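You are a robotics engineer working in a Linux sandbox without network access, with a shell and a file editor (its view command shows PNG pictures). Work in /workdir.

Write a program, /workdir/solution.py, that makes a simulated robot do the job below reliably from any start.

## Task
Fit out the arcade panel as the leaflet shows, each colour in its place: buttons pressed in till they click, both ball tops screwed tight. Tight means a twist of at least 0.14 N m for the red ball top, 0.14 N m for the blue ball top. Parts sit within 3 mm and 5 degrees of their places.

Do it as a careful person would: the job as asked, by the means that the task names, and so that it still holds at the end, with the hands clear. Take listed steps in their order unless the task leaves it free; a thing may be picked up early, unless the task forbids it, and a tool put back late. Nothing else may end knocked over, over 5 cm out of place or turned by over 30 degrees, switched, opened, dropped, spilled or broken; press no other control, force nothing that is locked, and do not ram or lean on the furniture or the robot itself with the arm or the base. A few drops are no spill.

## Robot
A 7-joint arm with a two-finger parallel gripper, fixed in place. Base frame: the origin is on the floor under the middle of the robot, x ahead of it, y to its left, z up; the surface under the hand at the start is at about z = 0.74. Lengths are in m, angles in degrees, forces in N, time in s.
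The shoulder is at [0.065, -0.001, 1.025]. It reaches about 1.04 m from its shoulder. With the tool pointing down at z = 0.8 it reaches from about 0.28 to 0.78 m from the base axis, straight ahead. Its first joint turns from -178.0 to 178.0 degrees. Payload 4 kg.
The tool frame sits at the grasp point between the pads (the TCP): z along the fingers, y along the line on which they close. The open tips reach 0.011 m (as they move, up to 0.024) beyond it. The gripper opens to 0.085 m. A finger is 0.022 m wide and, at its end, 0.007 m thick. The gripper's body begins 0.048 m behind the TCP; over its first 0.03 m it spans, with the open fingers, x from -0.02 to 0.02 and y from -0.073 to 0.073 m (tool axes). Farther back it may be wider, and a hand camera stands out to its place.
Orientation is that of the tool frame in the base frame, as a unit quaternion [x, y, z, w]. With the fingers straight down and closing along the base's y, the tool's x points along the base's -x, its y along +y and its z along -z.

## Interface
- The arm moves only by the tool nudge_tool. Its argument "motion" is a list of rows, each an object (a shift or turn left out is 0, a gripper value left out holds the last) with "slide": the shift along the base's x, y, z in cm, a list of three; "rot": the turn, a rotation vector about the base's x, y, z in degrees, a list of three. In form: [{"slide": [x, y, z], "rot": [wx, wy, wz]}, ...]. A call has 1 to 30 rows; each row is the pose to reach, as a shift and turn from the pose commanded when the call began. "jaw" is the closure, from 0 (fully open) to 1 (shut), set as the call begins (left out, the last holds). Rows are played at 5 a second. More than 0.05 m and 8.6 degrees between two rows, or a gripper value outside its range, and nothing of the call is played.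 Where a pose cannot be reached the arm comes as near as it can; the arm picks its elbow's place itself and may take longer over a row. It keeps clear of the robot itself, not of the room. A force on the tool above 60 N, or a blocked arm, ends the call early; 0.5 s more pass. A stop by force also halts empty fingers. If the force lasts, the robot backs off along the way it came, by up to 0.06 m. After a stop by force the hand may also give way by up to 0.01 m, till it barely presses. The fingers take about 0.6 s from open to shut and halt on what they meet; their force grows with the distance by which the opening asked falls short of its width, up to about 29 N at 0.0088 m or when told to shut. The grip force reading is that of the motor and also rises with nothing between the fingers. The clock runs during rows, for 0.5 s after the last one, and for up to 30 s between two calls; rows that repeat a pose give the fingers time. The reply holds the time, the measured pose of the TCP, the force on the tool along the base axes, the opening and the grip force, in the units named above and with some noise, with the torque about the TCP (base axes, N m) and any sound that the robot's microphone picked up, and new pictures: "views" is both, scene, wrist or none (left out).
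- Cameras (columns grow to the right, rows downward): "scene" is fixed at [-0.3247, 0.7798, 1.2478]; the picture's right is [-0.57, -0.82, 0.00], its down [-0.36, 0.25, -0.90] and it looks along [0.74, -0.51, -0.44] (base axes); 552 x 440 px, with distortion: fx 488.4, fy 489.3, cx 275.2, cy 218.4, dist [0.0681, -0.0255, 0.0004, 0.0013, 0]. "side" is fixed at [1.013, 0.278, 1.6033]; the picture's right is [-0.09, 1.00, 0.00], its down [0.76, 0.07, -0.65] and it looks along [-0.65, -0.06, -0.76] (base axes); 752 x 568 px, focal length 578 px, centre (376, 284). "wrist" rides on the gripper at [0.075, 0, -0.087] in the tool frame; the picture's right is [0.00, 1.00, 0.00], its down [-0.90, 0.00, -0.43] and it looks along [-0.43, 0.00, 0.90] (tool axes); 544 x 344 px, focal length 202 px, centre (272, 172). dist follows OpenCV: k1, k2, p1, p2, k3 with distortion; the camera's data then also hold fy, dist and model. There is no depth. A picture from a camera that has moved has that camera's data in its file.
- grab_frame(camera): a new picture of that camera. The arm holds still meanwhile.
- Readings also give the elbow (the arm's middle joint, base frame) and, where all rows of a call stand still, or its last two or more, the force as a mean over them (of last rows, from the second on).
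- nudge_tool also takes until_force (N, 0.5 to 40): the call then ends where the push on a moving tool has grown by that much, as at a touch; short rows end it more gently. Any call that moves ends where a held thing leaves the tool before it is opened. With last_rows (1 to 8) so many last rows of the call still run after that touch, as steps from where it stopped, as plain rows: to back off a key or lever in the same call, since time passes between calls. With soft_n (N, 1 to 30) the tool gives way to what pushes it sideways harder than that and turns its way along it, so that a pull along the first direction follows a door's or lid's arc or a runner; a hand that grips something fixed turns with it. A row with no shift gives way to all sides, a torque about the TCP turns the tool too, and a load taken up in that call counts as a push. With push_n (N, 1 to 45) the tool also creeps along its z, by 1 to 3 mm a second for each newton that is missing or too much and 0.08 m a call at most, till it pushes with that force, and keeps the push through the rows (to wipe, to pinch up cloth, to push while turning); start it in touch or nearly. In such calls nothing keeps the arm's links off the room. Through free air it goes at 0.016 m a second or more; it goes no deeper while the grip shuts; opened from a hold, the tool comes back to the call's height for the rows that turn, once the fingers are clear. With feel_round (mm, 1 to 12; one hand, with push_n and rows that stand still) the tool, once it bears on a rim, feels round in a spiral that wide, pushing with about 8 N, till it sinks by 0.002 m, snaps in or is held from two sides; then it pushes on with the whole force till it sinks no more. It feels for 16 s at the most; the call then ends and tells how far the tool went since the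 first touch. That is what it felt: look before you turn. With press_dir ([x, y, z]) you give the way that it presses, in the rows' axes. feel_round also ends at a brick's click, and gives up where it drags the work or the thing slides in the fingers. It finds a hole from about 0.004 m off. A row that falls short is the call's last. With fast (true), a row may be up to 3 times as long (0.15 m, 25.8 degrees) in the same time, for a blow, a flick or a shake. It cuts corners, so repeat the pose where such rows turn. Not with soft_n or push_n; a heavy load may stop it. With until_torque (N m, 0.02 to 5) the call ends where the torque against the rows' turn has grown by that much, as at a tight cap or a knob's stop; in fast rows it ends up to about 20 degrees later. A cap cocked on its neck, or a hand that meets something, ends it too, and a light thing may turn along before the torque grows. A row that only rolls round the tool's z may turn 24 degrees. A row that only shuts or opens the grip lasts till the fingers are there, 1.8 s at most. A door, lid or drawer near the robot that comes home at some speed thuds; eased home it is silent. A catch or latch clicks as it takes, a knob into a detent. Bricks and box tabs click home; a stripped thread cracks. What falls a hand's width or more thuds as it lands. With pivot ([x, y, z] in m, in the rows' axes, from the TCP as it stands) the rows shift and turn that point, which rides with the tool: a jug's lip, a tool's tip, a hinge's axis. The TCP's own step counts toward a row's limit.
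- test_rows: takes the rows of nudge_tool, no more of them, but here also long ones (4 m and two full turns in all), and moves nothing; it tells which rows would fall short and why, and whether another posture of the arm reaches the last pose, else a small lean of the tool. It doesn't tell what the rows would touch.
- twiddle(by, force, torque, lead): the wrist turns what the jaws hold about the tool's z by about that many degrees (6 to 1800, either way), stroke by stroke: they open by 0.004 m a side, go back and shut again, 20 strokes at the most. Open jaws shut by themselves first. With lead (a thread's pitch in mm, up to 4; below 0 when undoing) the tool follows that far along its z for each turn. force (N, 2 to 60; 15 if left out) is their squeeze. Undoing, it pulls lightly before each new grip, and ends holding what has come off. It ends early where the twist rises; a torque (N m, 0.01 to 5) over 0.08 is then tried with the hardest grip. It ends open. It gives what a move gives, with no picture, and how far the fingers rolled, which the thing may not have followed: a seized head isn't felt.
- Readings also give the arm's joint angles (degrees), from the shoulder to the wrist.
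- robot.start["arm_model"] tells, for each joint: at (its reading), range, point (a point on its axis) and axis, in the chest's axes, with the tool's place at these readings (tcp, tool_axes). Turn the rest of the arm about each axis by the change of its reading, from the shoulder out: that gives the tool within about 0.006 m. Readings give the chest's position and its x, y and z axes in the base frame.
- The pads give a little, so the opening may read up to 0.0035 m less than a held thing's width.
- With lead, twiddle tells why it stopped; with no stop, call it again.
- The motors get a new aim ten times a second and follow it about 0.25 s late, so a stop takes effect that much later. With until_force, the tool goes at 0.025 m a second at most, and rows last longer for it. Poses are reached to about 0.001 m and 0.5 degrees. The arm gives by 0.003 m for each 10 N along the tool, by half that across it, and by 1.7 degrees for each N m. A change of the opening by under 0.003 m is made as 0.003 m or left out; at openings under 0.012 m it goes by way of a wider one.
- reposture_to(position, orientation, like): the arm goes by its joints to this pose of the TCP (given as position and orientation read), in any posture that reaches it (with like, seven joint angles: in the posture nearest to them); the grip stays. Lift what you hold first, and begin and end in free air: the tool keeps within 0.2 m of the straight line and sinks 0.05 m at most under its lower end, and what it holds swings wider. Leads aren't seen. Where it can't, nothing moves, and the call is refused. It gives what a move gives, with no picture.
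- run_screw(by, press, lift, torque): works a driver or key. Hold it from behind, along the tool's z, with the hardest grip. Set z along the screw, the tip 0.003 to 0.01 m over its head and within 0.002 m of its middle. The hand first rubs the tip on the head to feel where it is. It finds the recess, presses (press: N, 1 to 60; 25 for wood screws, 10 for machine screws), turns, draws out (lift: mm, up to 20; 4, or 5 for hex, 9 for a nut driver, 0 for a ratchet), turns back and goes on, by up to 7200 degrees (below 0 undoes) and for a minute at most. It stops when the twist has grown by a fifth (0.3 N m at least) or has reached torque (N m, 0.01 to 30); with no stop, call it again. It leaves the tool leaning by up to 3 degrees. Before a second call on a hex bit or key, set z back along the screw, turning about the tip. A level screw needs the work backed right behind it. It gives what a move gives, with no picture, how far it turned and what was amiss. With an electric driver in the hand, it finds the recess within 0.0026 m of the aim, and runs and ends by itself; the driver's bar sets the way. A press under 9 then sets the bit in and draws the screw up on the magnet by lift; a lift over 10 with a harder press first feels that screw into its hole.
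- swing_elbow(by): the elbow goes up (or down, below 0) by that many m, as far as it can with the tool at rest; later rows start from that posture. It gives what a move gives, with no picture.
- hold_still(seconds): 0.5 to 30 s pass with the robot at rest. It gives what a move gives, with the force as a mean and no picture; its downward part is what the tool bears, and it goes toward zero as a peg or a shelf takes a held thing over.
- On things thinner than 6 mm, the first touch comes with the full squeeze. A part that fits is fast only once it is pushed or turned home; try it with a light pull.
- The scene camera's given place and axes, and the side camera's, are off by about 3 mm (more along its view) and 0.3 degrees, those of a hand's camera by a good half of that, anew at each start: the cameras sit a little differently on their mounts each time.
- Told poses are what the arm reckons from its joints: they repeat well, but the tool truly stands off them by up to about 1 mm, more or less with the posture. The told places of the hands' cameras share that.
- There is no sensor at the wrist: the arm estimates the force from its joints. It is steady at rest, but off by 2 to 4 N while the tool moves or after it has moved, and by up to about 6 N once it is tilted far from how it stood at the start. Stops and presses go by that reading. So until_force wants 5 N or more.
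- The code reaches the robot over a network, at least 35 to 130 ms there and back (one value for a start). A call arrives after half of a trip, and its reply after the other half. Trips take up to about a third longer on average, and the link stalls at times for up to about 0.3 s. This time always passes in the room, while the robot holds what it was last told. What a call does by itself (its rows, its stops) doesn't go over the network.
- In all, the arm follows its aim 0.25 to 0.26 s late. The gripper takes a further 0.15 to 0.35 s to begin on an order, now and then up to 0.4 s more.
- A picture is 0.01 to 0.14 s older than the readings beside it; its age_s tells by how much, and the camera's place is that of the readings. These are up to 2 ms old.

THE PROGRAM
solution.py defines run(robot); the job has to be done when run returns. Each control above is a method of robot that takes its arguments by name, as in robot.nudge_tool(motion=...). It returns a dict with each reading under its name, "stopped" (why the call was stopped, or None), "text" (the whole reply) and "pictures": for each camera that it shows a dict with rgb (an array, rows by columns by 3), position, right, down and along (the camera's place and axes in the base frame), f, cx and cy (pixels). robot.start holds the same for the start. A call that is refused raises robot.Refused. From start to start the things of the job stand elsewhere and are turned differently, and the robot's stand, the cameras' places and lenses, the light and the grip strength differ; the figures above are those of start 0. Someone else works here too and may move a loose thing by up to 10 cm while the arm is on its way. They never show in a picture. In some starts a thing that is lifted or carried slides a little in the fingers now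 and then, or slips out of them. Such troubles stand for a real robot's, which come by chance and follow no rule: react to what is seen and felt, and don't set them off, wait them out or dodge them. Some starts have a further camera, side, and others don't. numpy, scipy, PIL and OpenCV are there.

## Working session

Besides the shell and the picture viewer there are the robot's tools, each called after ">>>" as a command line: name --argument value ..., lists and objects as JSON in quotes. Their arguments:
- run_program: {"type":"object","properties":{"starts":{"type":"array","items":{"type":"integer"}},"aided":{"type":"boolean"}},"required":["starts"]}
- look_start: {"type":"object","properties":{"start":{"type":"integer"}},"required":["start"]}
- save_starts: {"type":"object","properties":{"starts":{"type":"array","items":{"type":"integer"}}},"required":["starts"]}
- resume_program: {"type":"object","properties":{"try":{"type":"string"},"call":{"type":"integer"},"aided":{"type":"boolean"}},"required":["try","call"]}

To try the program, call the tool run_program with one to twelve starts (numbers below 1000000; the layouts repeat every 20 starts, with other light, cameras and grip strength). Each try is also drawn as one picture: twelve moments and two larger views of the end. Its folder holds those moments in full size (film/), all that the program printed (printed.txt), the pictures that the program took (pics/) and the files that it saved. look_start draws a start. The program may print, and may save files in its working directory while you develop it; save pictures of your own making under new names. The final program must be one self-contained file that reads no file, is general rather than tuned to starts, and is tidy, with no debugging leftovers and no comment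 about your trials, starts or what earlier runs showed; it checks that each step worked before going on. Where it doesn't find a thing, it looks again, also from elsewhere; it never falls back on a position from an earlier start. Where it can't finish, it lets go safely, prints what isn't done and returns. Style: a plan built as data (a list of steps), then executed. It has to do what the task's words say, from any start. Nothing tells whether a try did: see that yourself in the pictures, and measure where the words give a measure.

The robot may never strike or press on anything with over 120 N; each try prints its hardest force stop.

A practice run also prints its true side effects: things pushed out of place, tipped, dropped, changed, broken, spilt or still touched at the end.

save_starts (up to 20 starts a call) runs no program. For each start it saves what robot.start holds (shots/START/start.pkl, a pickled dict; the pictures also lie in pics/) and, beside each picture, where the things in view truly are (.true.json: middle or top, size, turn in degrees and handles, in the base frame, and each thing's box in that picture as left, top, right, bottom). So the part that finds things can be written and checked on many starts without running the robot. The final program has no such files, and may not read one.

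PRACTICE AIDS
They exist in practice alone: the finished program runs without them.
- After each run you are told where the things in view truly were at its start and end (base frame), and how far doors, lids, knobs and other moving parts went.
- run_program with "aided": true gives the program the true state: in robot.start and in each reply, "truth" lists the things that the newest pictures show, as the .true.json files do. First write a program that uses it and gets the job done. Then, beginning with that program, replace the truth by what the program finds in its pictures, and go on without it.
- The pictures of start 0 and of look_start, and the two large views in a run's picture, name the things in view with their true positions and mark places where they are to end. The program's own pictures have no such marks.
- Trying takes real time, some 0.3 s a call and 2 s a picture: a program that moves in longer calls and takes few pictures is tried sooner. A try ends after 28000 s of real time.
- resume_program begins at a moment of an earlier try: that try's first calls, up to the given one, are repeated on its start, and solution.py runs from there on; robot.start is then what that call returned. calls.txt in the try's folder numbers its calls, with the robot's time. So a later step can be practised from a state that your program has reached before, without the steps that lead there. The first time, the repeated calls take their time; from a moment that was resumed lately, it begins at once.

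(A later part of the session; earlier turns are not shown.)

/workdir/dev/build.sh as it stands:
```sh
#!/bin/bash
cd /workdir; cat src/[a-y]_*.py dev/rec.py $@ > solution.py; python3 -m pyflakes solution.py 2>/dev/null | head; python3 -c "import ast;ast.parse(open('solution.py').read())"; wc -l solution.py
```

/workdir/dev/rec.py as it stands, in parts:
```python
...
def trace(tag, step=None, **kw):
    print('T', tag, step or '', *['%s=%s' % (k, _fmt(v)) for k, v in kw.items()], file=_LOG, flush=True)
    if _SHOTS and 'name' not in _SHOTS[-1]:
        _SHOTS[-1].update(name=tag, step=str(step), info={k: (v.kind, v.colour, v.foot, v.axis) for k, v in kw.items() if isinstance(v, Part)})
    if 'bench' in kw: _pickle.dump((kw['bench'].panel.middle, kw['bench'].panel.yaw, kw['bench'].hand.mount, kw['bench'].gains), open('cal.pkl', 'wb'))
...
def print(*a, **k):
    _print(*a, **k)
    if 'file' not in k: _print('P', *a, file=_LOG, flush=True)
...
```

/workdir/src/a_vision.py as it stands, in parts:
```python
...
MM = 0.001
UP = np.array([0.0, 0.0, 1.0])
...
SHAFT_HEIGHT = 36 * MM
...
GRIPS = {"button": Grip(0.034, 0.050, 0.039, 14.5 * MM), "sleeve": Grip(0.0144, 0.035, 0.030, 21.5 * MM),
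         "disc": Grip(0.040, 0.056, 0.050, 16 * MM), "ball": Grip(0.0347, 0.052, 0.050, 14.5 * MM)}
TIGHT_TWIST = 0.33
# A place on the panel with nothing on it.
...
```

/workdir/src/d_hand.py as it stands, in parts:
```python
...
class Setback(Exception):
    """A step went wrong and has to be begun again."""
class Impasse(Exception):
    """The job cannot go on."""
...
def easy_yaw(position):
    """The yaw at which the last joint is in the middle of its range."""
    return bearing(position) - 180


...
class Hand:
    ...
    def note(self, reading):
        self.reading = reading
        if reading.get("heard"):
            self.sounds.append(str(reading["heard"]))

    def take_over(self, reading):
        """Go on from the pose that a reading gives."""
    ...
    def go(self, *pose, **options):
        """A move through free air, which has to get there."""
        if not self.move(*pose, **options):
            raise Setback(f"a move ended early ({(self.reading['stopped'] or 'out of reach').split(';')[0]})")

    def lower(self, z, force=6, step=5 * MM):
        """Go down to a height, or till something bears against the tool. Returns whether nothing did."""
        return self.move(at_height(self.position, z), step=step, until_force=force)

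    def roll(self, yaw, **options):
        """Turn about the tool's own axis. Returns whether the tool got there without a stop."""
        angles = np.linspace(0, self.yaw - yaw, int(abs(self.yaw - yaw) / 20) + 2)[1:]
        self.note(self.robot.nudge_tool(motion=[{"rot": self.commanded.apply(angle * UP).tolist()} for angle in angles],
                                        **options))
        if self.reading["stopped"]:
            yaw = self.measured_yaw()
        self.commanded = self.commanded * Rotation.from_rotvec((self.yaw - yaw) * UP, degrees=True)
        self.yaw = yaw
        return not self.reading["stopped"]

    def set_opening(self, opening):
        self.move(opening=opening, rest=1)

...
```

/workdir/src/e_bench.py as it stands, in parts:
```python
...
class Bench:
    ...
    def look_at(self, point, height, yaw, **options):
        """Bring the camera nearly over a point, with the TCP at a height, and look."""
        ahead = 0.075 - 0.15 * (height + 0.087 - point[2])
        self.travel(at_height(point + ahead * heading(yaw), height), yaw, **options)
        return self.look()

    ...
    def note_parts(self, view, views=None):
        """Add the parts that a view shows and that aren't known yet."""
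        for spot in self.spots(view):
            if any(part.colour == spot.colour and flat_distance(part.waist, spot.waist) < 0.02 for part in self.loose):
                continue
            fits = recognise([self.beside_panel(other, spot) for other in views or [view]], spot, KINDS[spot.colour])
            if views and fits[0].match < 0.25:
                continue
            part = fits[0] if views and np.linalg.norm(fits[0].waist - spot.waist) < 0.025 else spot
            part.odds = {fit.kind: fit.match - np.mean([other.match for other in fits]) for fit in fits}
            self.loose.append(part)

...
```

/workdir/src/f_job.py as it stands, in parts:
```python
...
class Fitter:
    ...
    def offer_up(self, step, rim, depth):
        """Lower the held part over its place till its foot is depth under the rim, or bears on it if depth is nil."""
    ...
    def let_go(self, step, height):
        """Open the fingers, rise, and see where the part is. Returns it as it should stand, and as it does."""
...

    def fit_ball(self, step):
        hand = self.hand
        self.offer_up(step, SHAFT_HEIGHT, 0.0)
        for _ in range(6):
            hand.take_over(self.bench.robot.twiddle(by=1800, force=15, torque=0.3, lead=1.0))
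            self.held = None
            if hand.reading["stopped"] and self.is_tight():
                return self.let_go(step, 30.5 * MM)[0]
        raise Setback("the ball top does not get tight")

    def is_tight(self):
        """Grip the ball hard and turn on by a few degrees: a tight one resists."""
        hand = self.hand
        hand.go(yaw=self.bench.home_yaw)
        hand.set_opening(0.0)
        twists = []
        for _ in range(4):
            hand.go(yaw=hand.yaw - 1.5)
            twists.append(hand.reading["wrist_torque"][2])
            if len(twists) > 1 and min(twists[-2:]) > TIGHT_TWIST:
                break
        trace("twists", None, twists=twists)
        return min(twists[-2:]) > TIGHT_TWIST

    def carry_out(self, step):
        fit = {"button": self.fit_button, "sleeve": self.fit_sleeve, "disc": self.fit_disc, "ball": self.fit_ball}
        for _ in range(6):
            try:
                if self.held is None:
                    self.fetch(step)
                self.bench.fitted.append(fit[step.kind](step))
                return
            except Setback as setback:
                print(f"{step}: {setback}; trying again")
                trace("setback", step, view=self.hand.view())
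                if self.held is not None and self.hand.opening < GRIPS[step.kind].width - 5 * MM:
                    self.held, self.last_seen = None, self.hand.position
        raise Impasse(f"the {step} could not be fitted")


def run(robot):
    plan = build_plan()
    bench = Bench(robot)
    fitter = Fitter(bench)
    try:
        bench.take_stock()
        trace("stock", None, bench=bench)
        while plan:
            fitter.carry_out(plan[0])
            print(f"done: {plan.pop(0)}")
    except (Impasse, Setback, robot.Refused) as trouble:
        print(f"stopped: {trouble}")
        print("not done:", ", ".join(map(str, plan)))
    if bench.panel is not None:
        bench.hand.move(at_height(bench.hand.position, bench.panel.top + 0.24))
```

>>> run_program --starts '[33,36,38,39]' --aided true

```text
start 33: the program ran to its end; ended at 336 s after 166 calls; force stops 0; side effects: none; picture: runs/010_start33/film.png
truly, at the start (base frame, m): shaft sleeve middle [0.275, 0.316, 0.778], turned 45.0 degrees; dust disc middle [0.228, 0.362, 0.774], turned 45.0 degrees; shaft sleeve middle [0.401, 0.19, 0.778], turned 45.0 degrees; dust disc middle [0.447, 0.143, 0.774], turned 45.0 degrees; red arcade button middle [0.65, 0.141, 0.771], turned 45.0 degrees; yellow arcade button middle [0.551, 0.042, 0.771], turned 45.0 degrees; green arcade button middle [0.601, -0.007, 0.771], turned 45.0 degrees; blue arcade button middle [0.338, 0.253, 0.771], turned 45.0 degrees; white arcade button middle [0.65, 0.042, 0.771], turned 45.0 degrees; purple arcade button middle [0.077, 0.516, 0.771], turned 45.0 degrees; green arcade button middle [0.176, 0.615, 0.771], turned 45.0 degrees; white arcade button middle [0.176, 0.516, 0.771], turned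 45.0 degrees; red arcade button middle [0.127, 0.565, 0.771], turned 45.0 degrees; yellow arcade button middle [0.127, 0.466, 0.771], turned 45.0 degrees; purple arcade button middle [0.7, 0.092, 0.771], turned 45.0 degrees; blue arcade button middle [0.601, 0.092, 0.771], turned 45.0 degrees
truly, at the end (base frame, m): shaft sleeve middle [0.275, 0.316, 0.778], turned 45.0 degrees; dust disc middle [0.228, 0.362, 0.774], turned 45.0 degrees; shaft sleeve middle [0.401, 0.19, 0.778], turned 45.0 degrees; dust disc middle [0.447, 0.143, 0.774], turned 45.0 degrees; red arcade button middle [0.65, 0.141, 0.771], turned 45.0 degrees; yellow arcade button middle [0.551, 0.042, 0.771], turned 45.0 degrees; green arcade button middle [0.601, -0.007, 0.771], turned 45.0 degrees; blue arcade button middle [0.338, 0.253, 0.771], turned 45.0 degrees; white arcade button middle [0.65, 0.042, 0.771], turned 45.0 degrees; purple arcade button middle [0.077, 0.516, 0.771], turned 45.0 degrees; green arcade button middle [0.176, 0.615, 0.771], turned 45.0 degrees; white arcade button middle [0.176, 0.516, 0.771], turned 45.0 degrees; red arcade button middle [0.127, 0.565, 0.771], turned 45.0 degrees; yellow arcade button middle [0.127, 0.466, 0.771], turned 45.0 degrees; purple arcade button middle [0.7, 0.092, 0.771], turned 45.0 degrees; blue arcade button middle [0.601, 0.092, 0.771], turned 45.0 degrees
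red off 6 z 0.3 rolled True caught False up 7.2 []
red off 4.5 z 0.3 rolled True caught False up 7.2 []
red off 3 z 0.0 rolled False caught True up 0.0 []
total 1855 strokes 8 grip 12.0
T [0.17, 0.18, 0.15, 0.22, 0.1, 0.2, 0.09, 0.09, 0.07] [] grip 31.4
foot 32.4
blue off 6 z -0.0 rolled True caught False up 7.5 []
blue off 4.5 z 0.3 rolled True caught False up 7.4 []
blue off 3 z -0.0 rolled False caught True up -0.1 []
total 1724 strokes 7 grip 12.0
T [0.07, 0.08, 0.28, 0.15, 0.13, 0.13, 0.13, 0.08, 0.08] [] grip 32.1
foot 32.9
wall 650 cpu 16

start 36: the program ran to its end; ended at 361 s after 174 calls; force stops 0; side effects: none; picture: runs/010_start36/film.png
truly, at the start (base frame, m): shaft sleeve middle [0.275, 0.316, 0.778], turned 45.0 degrees; dust disc middle [0.228, 0.362, 0.774], turned 45.0 degrees; shaft sleeve middle [0.401, 0.19, 0.778], turned 45.0 degrees; dust disc middle [0.447, 0.143, 0.774], turned 45.0 degrees; red arcade button middle [0.65, 0.141, 0.771], turned 45.0 degrees; yellow arcade button middle [0.551, 0.042, 0.771], turned 45.0 degrees; green arcade button middle [0.601, -0.008, 0.771], turned 45.0 degrees; blue arcade button middle [0.338, 0.253, 0.771], turned 45.0 degrees; white arcade button middle [0.65, 0.042, 0.771], turned 45.0 degrees; purple arcade button middle [0.078, 0.516, 0.771], turned 45.0 degrees; green arcade button middle [0.177, 0.615, 0.771], turned 45.0 degrees; white arcade button middle [0.177, 0.516, 0.771], turned 45.0 degrees; red arcade button middle [0.127, 0.565, 0.771], turned 45.0 degrees; yellow arcade button middle [0.127, 0.466, 0.771], turned 45.0 degrees; purple arcade button middle [0.7, 0.091, 0.771], turned 45.0 degrees; blue arcade button middle [0.601, 0.091, 0.771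], turned 45.0 degrees
truly, at the end (base frame, m): shaft sleeve middle [0.275, 0.316, 0.778], turned 45.0 degrees; dust disc middle [0.228, 0.362, 0.774], turned 45.0 degrees; shaft sleeve middle [0.401, 0.19, 0.778], turned 45.0 degrees; dust disc middle [0.447, 0.143, 0.774], turned 45.0 degrees; red arcade button middle [0.65, 0.141, 0.771], turned 45.0 degrees; yellow arcade button middle [0.551, 0.042, 0.771], turned 45.0 degrees; green arcade button middle [0.601, -0.007, 0.771], turned 45.0 degrees; blue arcade button middle [0.338, 0.253, 0.771], turned 45.0 degrees; white arcade button middle [0.65, 0.042, 0.771], turned 45.0 degrees; purple arcade button middle [0.078, 0.516, 0.771], turned 45.0 degrees; green arcade button middle [0.177, 0.615, 0.771], turned 45.0 degrees; white arcade button middle [0.177, 0.516, 0.771], turned 45.0 degrees; red arcade button middle [0.127, 0.565, 0.771], turned 45.0 degrees; yellow arcade button middle [0.127, 0.466, 0.771], turned 45.0 degrees; purple arcade button middle [0.7, 0.092, 0.771], turned 45.0 degrees; blue arcade button middle [0.601, 0.092, 0.771], turned 45.0 degrees
red off 6 z 0.3 rolled True caught False up 7.0 []
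red off 4.5 z 0.2 rolled True caught False up 7.2 []
red off 3 z 0.5 rolled True caught False up 7.3 []
red off 2 z 0.0 rolled True caught True up -0.6 []
total 1610 strokes 8 grip 9.3
T [-0.07, -0.09, -0.2, -0.17, -0.26, -0.14, -0.28, -0.29, -0.3] [] grip 31.7
foot 32.0
blue off 6 z 0.4 rolled True caught False up 7.5 []
blue off 4.5 z -0.2 rolled True caught False up 7.1 []
blue off 3 z -0.1 rolled True caught True up -0.9 []
total 2014 strokes 8 grip 9.2
T [-0.21, -0.24, 0.13, 0.2, -0.09, 0.1, 0.03, -0.07, -0.09] [] grip 32.0
foot 30.4
wall 730 cpu 17

start 38: the program ran to its end; ended at 367 s after 173 calls; force stops 0; side effects: none; picture: runs/010_start38/film.png
truly, at the start (base frame, m): shaft sleeve middle [0.275, 0.316, 0.778], turned 45.0 degrees; dust disc middle [0.228, 0.362, 0.774], turned 45.0 degrees; shaft sleeve middle [0.401, 0.19, 0.778], turned 45.0 degrees; dust disc middle [0.447, 0.143, 0.774], turned 45.0 degrees; red arcade button middle [0.65, 0.141, 0.771], turned 45.0 degrees; yellow arcade button middle [0.551, 0.042, 0.771], turned 45.0 degrees; green arcade button middle [0.601, -0.007, 0.771], turned 45.0 degrees; blue arcade button middle [0.338, 0.253, 0.771], turned 45.0 degrees; white arcade button middle [0.65, 0.042, 0.771], turned 45.0 degrees; purple arcade button middle [0.077, 0.516, 0.771], turned 45.0 degrees; green arcade button middle [0.176, 0.615, 0.771], turned 45.0 degrees; white arcade button middle [0.176, 0.516, 0.771], turned 45.0 degrees; red arcade button middle [0.127, 0.565, 0.771], turned 45.0 degrees; yellow arcade button middle [0.127, 0.466, 0.771], turned 45.0 degrees; purple arcade button middle [0.7, 0.092, 0.771], turned 45.0 degrees; blue arcade button middle [0.601, 0.092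, 0.771], turned 45.0 degrees
truly, at the end (base frame, m): shaft sleeve middle [0.275, 0.316, 0.778], turned 45.0 degrees; dust disc middle [0.228, 0.362, 0.774], turned 45.0 degrees; shaft sleeve middle [0.401, 0.19, 0.778], turned 45.0 degrees; dust disc middle [0.447, 0.143, 0.774], turned 45.0 degrees; red arcade button middle [0.65, 0.141, 0.771], turned 45.0 degrees; yellow arcade button middle [0.551, 0.042, 0.771], turned 45.0 degrees; green arcade button middle [0.601, -0.007, 0.771], turned 45.0 degrees; blue arcade button middle [0.338, 0.253, 0.771], turned 45.0 degrees; white arcade button middle [0.65, 0.042, 0.771], turned 45.0 degrees; purple arcade button middle [0.077, 0.516, 0.771], turned 45.0 degrees; green arcade button middle [0.176, 0.615, 0.771], turned 45.0 degrees; white arcade button middle [0.176, 0.516, 0.771], turned 45.0 degrees; red arcade button middle [0.127, 0.565, 0.771], turned 45.0 degrees; yellow arcade button middle [0.127, 0.466, 0.771], turned 45.0 degrees; purple arcade button middle [0.7, 0.092, 0.771], turned 45.0 degrees; blue arcade button middle [0.601, 0.092, 0.771], turned 45.0 degrees
red off 6 z 0.1 rolled True caught False up 7.0 []
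red off 4.5 z -0.2 rolled True caught True up -0.3 []
total 1694 strokes 9 grip 9.6
T [0.09, 0.09, 0.12, 0.09, 0.03, 0.09, 0.03, 0.03, 0.03] [] grip 27.8
foot 31.5
blue off 6 z 0.1 rolled True caught False up 7.0 []
blue off 4.5 z 0.2 rolled True caught False up 6.9 []
blue off 3 z 0.2 rolled True caught True up -0.3 []
total 2180 strokes 9 grip 11.5
T [0.07, 0.05, 0.33, 0.33, 0.33, 0.3, 0.26, 0.23, 0.16] [] grip 27.7
foot 30.5
wall 715 cpu 18

start 39: the program ran to its end; ended at 350 s after 174 calls; force stops 0; side effects: none; picture: runs/010_start39/film.png
truly, at the start (base frame, m): shaft sleeve middle [0.275, 0.316, 0.778], turned 45.0 degrees; dust disc middle [0.228, 0.362, 0.774], turned 45.0 degrees; shaft sleeve middle [0.401, 0.19, 0.778], turned 45.0 degrees; dust disc middle [0.447, 0.143, 0.774], turned 45.0 degrees; red arcade button middle [0.65, 0.141, 0.771], turned 45.0 degrees; yellow arcade button middle [0.551, 0.042, 0.771], turned 45.0 degrees; green arcade button middle [0.601, -0.008, 0.771], turned 45.0 degrees; blue arcade button middle [0.338, 0.253, 0.771], turned 45.0 degrees; white arcade button middle [0.65, 0.042, 0.771], turned 45.0 degrees; purple arcade button middle [0.078, 0.516, 0.771], turned 45.0 degrees; green arcade button middle [0.177, 0.615, 0.771], turned 45.0 degrees; white arcade button middle [0.177, 0.516, 0.771], turned 45.0 degrees; red arcade button middle [0.127, 0.565, 0.771], turned 45.0 degrees; yellow arcade button middle [0.127, 0.466, 0.771], turned 45.0 degrees; purple arcade button middle [0.7, 0.091, 0.771], turned 45.0 degrees; blue arcade button middle [0.601, 0.091, 0.771], turned 45.0 degrees
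truly, at the end (base frame, m): shaft sleeve middle [0.275, 0.316, 0.778], turned 45.0 degrees; dust disc middle [0.228, 0.362, 0.774], turned 45.0 degrees; shaft sleeve middle [0.401, 0.19, 0.778], turned 45.0 degrees; dust disc middle [0.447, 0.143, 0.774], turned 45.0 degrees; red arcade button middle [0.65, 0.141, 0.771], turned 45.0 degrees; yellow arcade button middle [0.551, 0.042, 0.771], turned 45.0 degrees; green arcade button middle [0.601, -0.008, 0.771], turned 45.0 degrees; blue arcade button middle [0.338, 0.253, 0.771], turned 45.0 degrees; white arcade button middle [0.65, 0.042, 0.771], turned 45.0 degrees; purple arcade button middle [0.078, 0.516, 0.771], turned 45.0 degrees; green arcade button middle [0.177, 0.615, 0.771], turned 45.0 degrees; white arcade button middle [0.177, 0.516, 0.771], turned 45.0 degrees; red arcade button middle [0.127, 0.565, 0.771], turned 45.0 degrees; yellow arcade button middle [0.127, 0.466, 0.771], turned 45.0 degrees; purple arcade button middle [0.7, 0.091, 0.771], turned 45.0 degrees; blue arcade button middle [0.601, 0.091, 0.771], turned 45.0 degrees
red off 6 z 0.3 rolled True caught False up 7.4 []
red off 4.5 z 0.5 rolled True caught True up -0.1 []
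total 1235 strokes 9 grip 15.3
T [0.0, -0.03, 0.02, 0.05, 0.22, 0.07, 0.06, 0.06, 0.05] [] grip 39.9
foot 36.1
blue off 6 z 0.4 rolled True caught False up 7.2 []
blue off 4.5 z 0.6 rolled True caught False up 7.9 []
blue off 3 z 0.3 rolled True caught True up 0.2 []
total 2070 strokes 9 grip 15.7
T [0.03, 0.03, -0.05, -0.15, -0.01, 0.01, -0.07, -0.06, -0.06] [] grip 39.6
foot 32.5
wall 676 cpu 17
```

```bash
cd /workdir/runs; grep -v "picture\|^T\|^  " 010_start39/log.txt | sed -n '38,78p' | cut -c1-175 | sed 's/stopped in row/row/; s/as much as was asked.*//' | tr -s ' '; grep -h "until_torque" 010_start3[368]/log.txt | cut -c1-130 | sed 's/nudge//; s/{.until_torque.:/UT/; s/stopped in row/row/;s/: the.*//' | tr -s ' ' | awk 'NR<26'
```

```text
c48 nudge t97.3 [-196.5 142.2 135.5] y-11 o34.4 F [-0.6, -1.0, -1.3] Tz -0.03 {'until_torque': 0.15} row 4: the torque grew by the amount asked; the commanded pos
c49 nudge t98.9 [-196.5 142.2 135.5] y-11 o44.7 F [-1.5, -1.2, -1.5] Tz 0.0 {'jaw': 0.47058823529411775} 
c50 nudge t100.3 [-196.6 143.2 135.7] y29 o44.7 F [-0.1, 0.4, -1.0] Tz 0.02 
c51 nudge t101.5 [-194.9 144.7 134.4] y29 o34.9 F [-0.5, 0.0, -0.9] Tz -0.16 {'jaw': 0.6447058823529412} 
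c52 nudge t102.7 [-194.3 144.2 134.5] y6 o34.9 F [-0.1, -1.8, -1.8] Tz -0.07 {'until_torque': 0.15} row 3: the torque grew by the amount asked; the commanded pose
c53 nudge t104.0 [-194.3 144.2 134.4] y7 o45.1 F [-1.1, -1.2, -2.0] Tz -0.06 {'jaw': 0.47058823529411775} 
c54 nudge t105.0 [-194.7 144.2 134.2] y29 o45.1 F [-1.7, -0.4, -0.5] Tz 0.08 
c55 nudge t106.3 [-195. 143.8 135.6] y29 o34.4 F [-1.7, 3.6, -0.3] Tz -0.03 {'jaw': 0.6447058823529412} 
c56 nudge t112.0 [-196. 143.5 134.6] y89 o34.4 F [-4.3, 2.3, -0.1] Tz 0.05 {'until_torque': 0.15} 
c57 nudge t113.9 [-195.9 143.6 134.7] y89 o44.7 F [-2.4, -0.9, -0.4] Tz 0.02 {'jaw': 0.47058823529411775} 
c58 nudge t119.0 [-193.7 144.1 134.9] y29 o44.7 F [-0.7, 0.4, -1.6] Tz 0.01 
c59 nudge t120.2 [-194.8 143.9 135.4] y29 o34.4 F [-1.9, 3.5, -1.8] Tz 0.0 {'jaw': 0.6447058823529412} 
c60 nudge t125.1 [-195.9 143.8 134.3] y89 o34.0 F [-4.2, -0.3, -0.7] Tz -0.15 {'until_torque': 0.15} 
c61 nudge t126.6 [-192.2 143.7 134.9] y89 o44.7 F [-1.4, -1.4, -0.7] Tz -0.12 {'jaw': 0.47058823529411775} 
c62 nudge t131.6 [-192. 144.2 134.4] y29 o44.7 F [-1.0, -0.4, 0.3] Tz -0.06 
c63 nudge t132.8 [-195.2 144.1 133.7] y29 o34.0 F [-0.7, -0.5, 0.6] Tz -0.07 {'jaw': 0.6447058823529412} 
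c64 nudge t134.9 [-194.2 143.1 133.3] y-40 o34.0 F [-0.3, -1.7, -0.3] Tz -0.1 {'until_torque': 0.15} row 5: the torque grew by the amount asked; the commanded pos
c65 nudge t136.3 [-194.2 143.1 133.2] y-40 o44.7 F [-0.9, -1.2, -0.7] Tz -0.07 {'jaw': 0.47058823529411775} 
c66 nudge t138.0 [-194.3 143.8 133.6] y29 o44.7 F [-0.9, -0.5, 0.9] Tz -0.03 
c67 nudge t139.6 [-195.1 143.6 133.5] y29 o34.9 F [-1.6, 1.1, 1.2] Tz -0.07 {'jaw': 0.6447058823529412} 
c68 nudge t142.5 [-194.8 142.3 132.9] y-86 o34.9 F [-1.3, -0.1, -0.2] Tz -0.14 {'until_torque': 0.15} row 7: the torque grew by the amount asked; the commanded po
c69 nudge t144.0 [-194.8 142.3 132.9] y-86 o45.1 F [-0.2, -0.1, -0.1] Tz -0.12 {'jaw': 0.47058823529411775} 
c70 nudge t146.2 [-194.9 142.8 133.2] y29 o45.1 F [-1.2, -0.3, -1.5] Tz 0.04 
c71 nudge t147.5 [-195.2 143.5 133. ] y29 o34.4 F [-3.4, 0.1, -1.2] Tz -0.1 {'jaw': 0.6447058823529412} 
c72 nudge t151.6 [-195.1 142.6 132.5] y-116 o34.4 F [-0.9, -0.9, 0.7] Tz -0.07 {'until_torque': 0.15} row 9: the torque grew by the amount asked; the commanded po
c73 nudge t153.0 [-195.1 142.6 132.5] y-116 o44.7 F [0.2, -0.2, 0.8] Tz -0.03 {'jaw': 0.47058823529411775} 
c74 nudge t155.8 [-195. 142.6 132.6] y29 o44.7 F [-1.7, -0.3, -1.2] Tz -0.12 
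c75 nudge t157.1 [-195.1 144.2 133. ] y29 o33.6 F [-2.3, 1.5, 0.2] Tz -0.24 {'jaw': 0.6447058823529412} 
c76 nudge t158.1 [-194.9 144.2 132.9] y22 o33.6 F [-2.0, 0.3, -0.6] Tz -0.07 {'until_torque': 0.15} row 2: the torque grew by the amount asked; the commanded pose
c77 nudge t159.6 [-195. 144.1 132.9] y22 o45.6 F [-1.7, -0.9, -0.9] Tz -0.09 {'jaw': 0.47058823529411775} 
c78 nudge t160.4 [-194.8 144.2 133.2] y28 o45.6 F [-1.1, -2.0, -0.5] Tz -0.06 
c79 nudge t162.1 [-195.1 144.2 133.2] y28 o34.4 F [-1.0, -1.9, -0.4] Tz -0.06 {'jaw': 0.6447058823529412} 
c80 nudge t163.6 [-194.6 144. 133.2] y-12 o34.4 F [-2.1, -0.5, -0.1] Tz -0.08 {'until_torque': 0.15} row 3: the torque grew by the amount asked; the commanded po
P total 1235 strokes 9 grip 15.3
c81 nudge t165.1 [-194.6 144. 133.2] y-12 o44.7 F [-2.2, -0.3, -0.1] Tz -0.04 {'jaw': 0.47058823529411775} 
c82 nudge t167.1 [-195.3 143.3 133.4] y-122 o44.7 F [-1.3, -0.7, -0.6] Tz 0.02 
c83 nudge t169.0 [-195.1 143.5 133.7] y-121 o34.9 F [-3.7, 0.0, -0.2] Tz -0.01 {'jaw': 1.0} 
c84 hold_ t170.3 [-195.1 143.5 133.7] y-121 o34.9 F [-3.7, 0.1, -0.2] Tz 0.0 {'seconds': 0.6} 
c85 hold_ t171.6 [-195.1 143.5 133.7] y-121 o34.9 F [-3.7, 0.0, -0.2] Tz -0.03 {'seconds': 0.6} 
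c86 nudge t172.4 [-195.1 143.5 133.7] y-123 o34.9 F [-4.2, -0.4, 1.1] Tz 0.02 
c87 nudge t173.3 [-195.1 143.5 133.7] y-124 o34.9 F [-3.8, 0.1, -0.1] Tz 0.05 
c36 t67.2 [-189.6 144.2 138.4] y-261 o34.8 F [2.1, -0.2, 1.6] Tz -0.09 UT 0.25} 
c41 t80.1 [-190.6 143.9 138.7] y-261 o34.8 F [0.4, -0.5, -0.9] Tz 0.06 UT 0.25} 
c46 t91.2 [-194.2 144.2 138. ] y-118 o34.8 F [1.0, 1.3, 0.6] Tz 0.33 UT 0.25} row 4
c52 t100.8 [-195.2 145.2 137.2] y-74 o34.8 F [-1.4, -0.4, -1.8] Tz 0.1 UT 0.15} row 6
c56 t110.7 [-194.9 144.8 136.6] y88 o34.3 F [1.4, -4.0, -0.8] Tz 0.16 UT 0.15} 
c60 t123.3 [-194.7 144.5 136. ] y89 o34.3 F [0.9, -3.6, -1.0] Tz 0.28 UT 0.15} 
c64 t137.7 [-195.1 144.9 135.1] y89 o34.1 F [1.4, -1.7, 0.9] Tz 0.09 UT 0.15} 
c68 t147.9 [-195.1 145.2 133.8] y-61 o34.1 F [2.0, -1.4, -1.3] Tz 0.19 UT 0.15} row 6
c72 t156.1 [-194.5 144.9 133.7] y-134 o34.1 F [1.0, 0.0, -0.2] Tz 0.17 UT 0.15} row 9
c76 t166.8 [-194.9 145.2 133.3] y89 o34.3 F [-0.4, 3.1, -0.3] Tz 0.05 UT 0.15} 
c80 t177.4 [-195.4 145.2 132.8] y-73 o34.3 F [1.2, -1.2, 0.9] Tz 0.15 UT 0.15} row 6
c111 t216.2 [ 51.4 143.2 135.5] y75 o34.8 F [-1.7, -0.4, 0.3] Tz -0.02 UT 0.25} 
c116 t229.4 [ 49.9 143.3 135.9] y75 o34.8 F [0.8, -1.2, 1.5] Tz 0.14 UT 0.25} 
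c121 t240.6 [ 45.8 144. 135.5] y-122 o34.8 F [-0.7, 0.4, -0.1] Tz 0.11 UT 0.25} row 3
c127 t252.9 [ 45.3 145. 134.5] y77 o34.3 F [0.0, 0.4, 1.3] Tz -0.1 UT 0.15} row 16
c131 t266.2 [ 45.4 144.7 133.7] y64 o34.3 F [-0.7, -0.8, -1.3] Tz 0.21 UT 0.15} 
c135 t278.9 [ 45.3 144.6 132.7] y64 o34.3 F [1.6, -0.6, 0.1] Tz 0.26 UT 0.15} 
c139 t291.2 [ 45.3 144.3 132.1] y64 o34.3 F [-0.4, -1.7, 0.0] Tz 0.3 UT 0.15} 
c143 t300.0 [ 45.5 145. 132.1] y-5 o34.3 F [0.6, -1.2, 0.9] Tz -0.03 UT 0.15} row 2
c147 t309.6 [ 45.3 145. 131.4] y65 o34.8 F [1.2, -2.3, -1.6] Tz 0.08 UT 0.15} 
c151 t319.2 [ 46.5 145.1 131.7] y-23 o34.8 F [1.7, -0.8, 0.2] Tz 0.09 UT 0.15} row 3
c36 t65.2 [-199.2 149.6 137.5] y-261 o34.7 F [1.6, 0.5, 1.2] Tz -0.26 UT 0.25} 
c41 t78.1 [-198. 148.6 137. ] y-261 o34.7 F [0.7, 0.8, 1.3] Tz -0.05 UT 0.25} 
c46 t91.2 [-196.9 147.4 137.3] y-261 o34.7 F [1.1, 0.3, 0.4] Tz -0.1 UT 0.25} 
c51 t104.9 [-195.2 144.8 136.2] y-262 o34.7 F [-1.1, -2.9, 0.9] Tz -0.2 UT 0.25} 
```

```bash
cd /workdir && python3 - <<'EOF'
p='/workdir/src/d_hand.py'; t=open(p).read()
a=t.index('    def roll('); b=t.index('    def set_opening')
t=t[:a]+'''    def roll(self, yaw):
        """Turn about the tool's own axis."""
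        angles = np.linspace(0, self.yaw - yaw, int(abs(self.yaw - yaw) / 14) + 2)[1:]
        self.note(self.robot.nudge_tool(motion=[{"rot": self.commanded.apply(angle * UP).tolist()} for angle in angles]))
        if self.reading["stopped"]:
            self.take_over(self.reading)
            raise Setback("a turn of the wrist ended early")
        self.commanded = self.commanded * Rotation.from_rotvec(angles[-1] * UP, degrees=True)
        self.yaw = yaw

'''+t[b:]
open(p,'w').write(t)

p='/workdir/src/a_vision.py'; t=open(p).read()
t=t.replace('TIGHT_TWIST = 0.33','''# A ball top's thread: its pitch, and the turns from its start to its end.
PITCH, THREAD_TURNS = 1 * MM, 5.5
# The twist in N m that a ball top has to resist: the 0.14 asked for, and a margin for the noise of the reading.
TIGHT_TWIST = 0.19''')
open(p,'w').write(t)

p='/workdir/src/e_bench.py'; t=open(p).read()
t=t.replace("if views and fits[0].match < 0.25:","if fits[0].match < (0.4 if spot.colour in ('black', 'white') else 0.15):")
open(p,'w').write(t)

p='/workdir/src/f_job.py'; t=open(p).read()
a=t.index('    def fit_ball('); b=t.index('    def carry_out')
t=t[:a]+'''    def fit_ball(self, step):
        hand = self.hand
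        self.offer_up(step, SHAFT_HEIGHT, 0.0)
        start, easy = hand.position, easy_yaw(hand.position)
        turned = hand.yaw - (easy - 155)
        hand.roll(easy - 155)
        if hand.lower(start[2] + 7 * MM, force=7, step=2 * MM):
            raise Setback("the thread has not caught")
        self.held = None
        for _ in range(14):
            centre = start - PITCH * min(turned / 360, THREAD_TURNS) * UP
            hand.go(centre, opening=GRIPS["ball"].ajar, rest=1)
            to_go = 360 * THREAD_TURNS + 90 - turned
            if to_go <= 0 and self.is_tight():
                return self.let_go(step, 30.5 * MM)[0]
            stroke = float(np.clip(to_go, 150, 310))
            hand.roll(easy + stroke / 2)
            hand.go(centre, opening=GRIPS["ball"].width - 5 * MM, rest=2)
            hand.roll(easy - stroke / 2)
            turned += stroke
        raise Impasse(f"the {step} does not get tight")

    def mean_twist(self):
        """The torque against turning clockwise, as the mean over a few short turns."""
        twists = []
        for _ in range(6):
            self.hand.roll(self.hand.yaw - 2.5)
            twists.append(self.hand.reading["wrist_torque"][2])
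        trace("twists", None, twists=twists)
        return np.mean(twists)

    def is_tight(self):
        """Turn the hand empty, and then with the hardest grip on the ball top: a tight one resists."""
        hand = self.hand
        hand.roll(self.bench.home_yaw + 30)
        idle = self.mean_twist()
        hand.set_opening(0.0)
        twist = self.mean_twist() - idle
        hand.set_opening(GRIPS["ball"].ajar)
        print(f"twist {twist:.2f} N m")
        return twist > TIGHT_TWIST

'''+t[b:]
t=t.replace('''                if self.held is not None and self.hand.opening < GRIPS[step.kind].width - 5 * MM:
                    self.held, self.last_seen = None, self.hand.position
''','''                if self.held is not None and self.hand.opening < GRIPS[step.kind].width - 5 * MM:
                    self.held, self.last_seen = None, self.hand.position
                    self.bench.look_at(self.last_seen, self.bench.panel.top + 0.2, self.bench.home_yaw)
                    trace("lost", step)
                    raise Impasse("lost")
''')
t=t.replace('''            print(f"done: {plan.pop(0)}")''','''            plan.pop(0)''')
open(p,'w').write(t)
EOF
dev/build.sh
```

```text
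1157 solution.py
```

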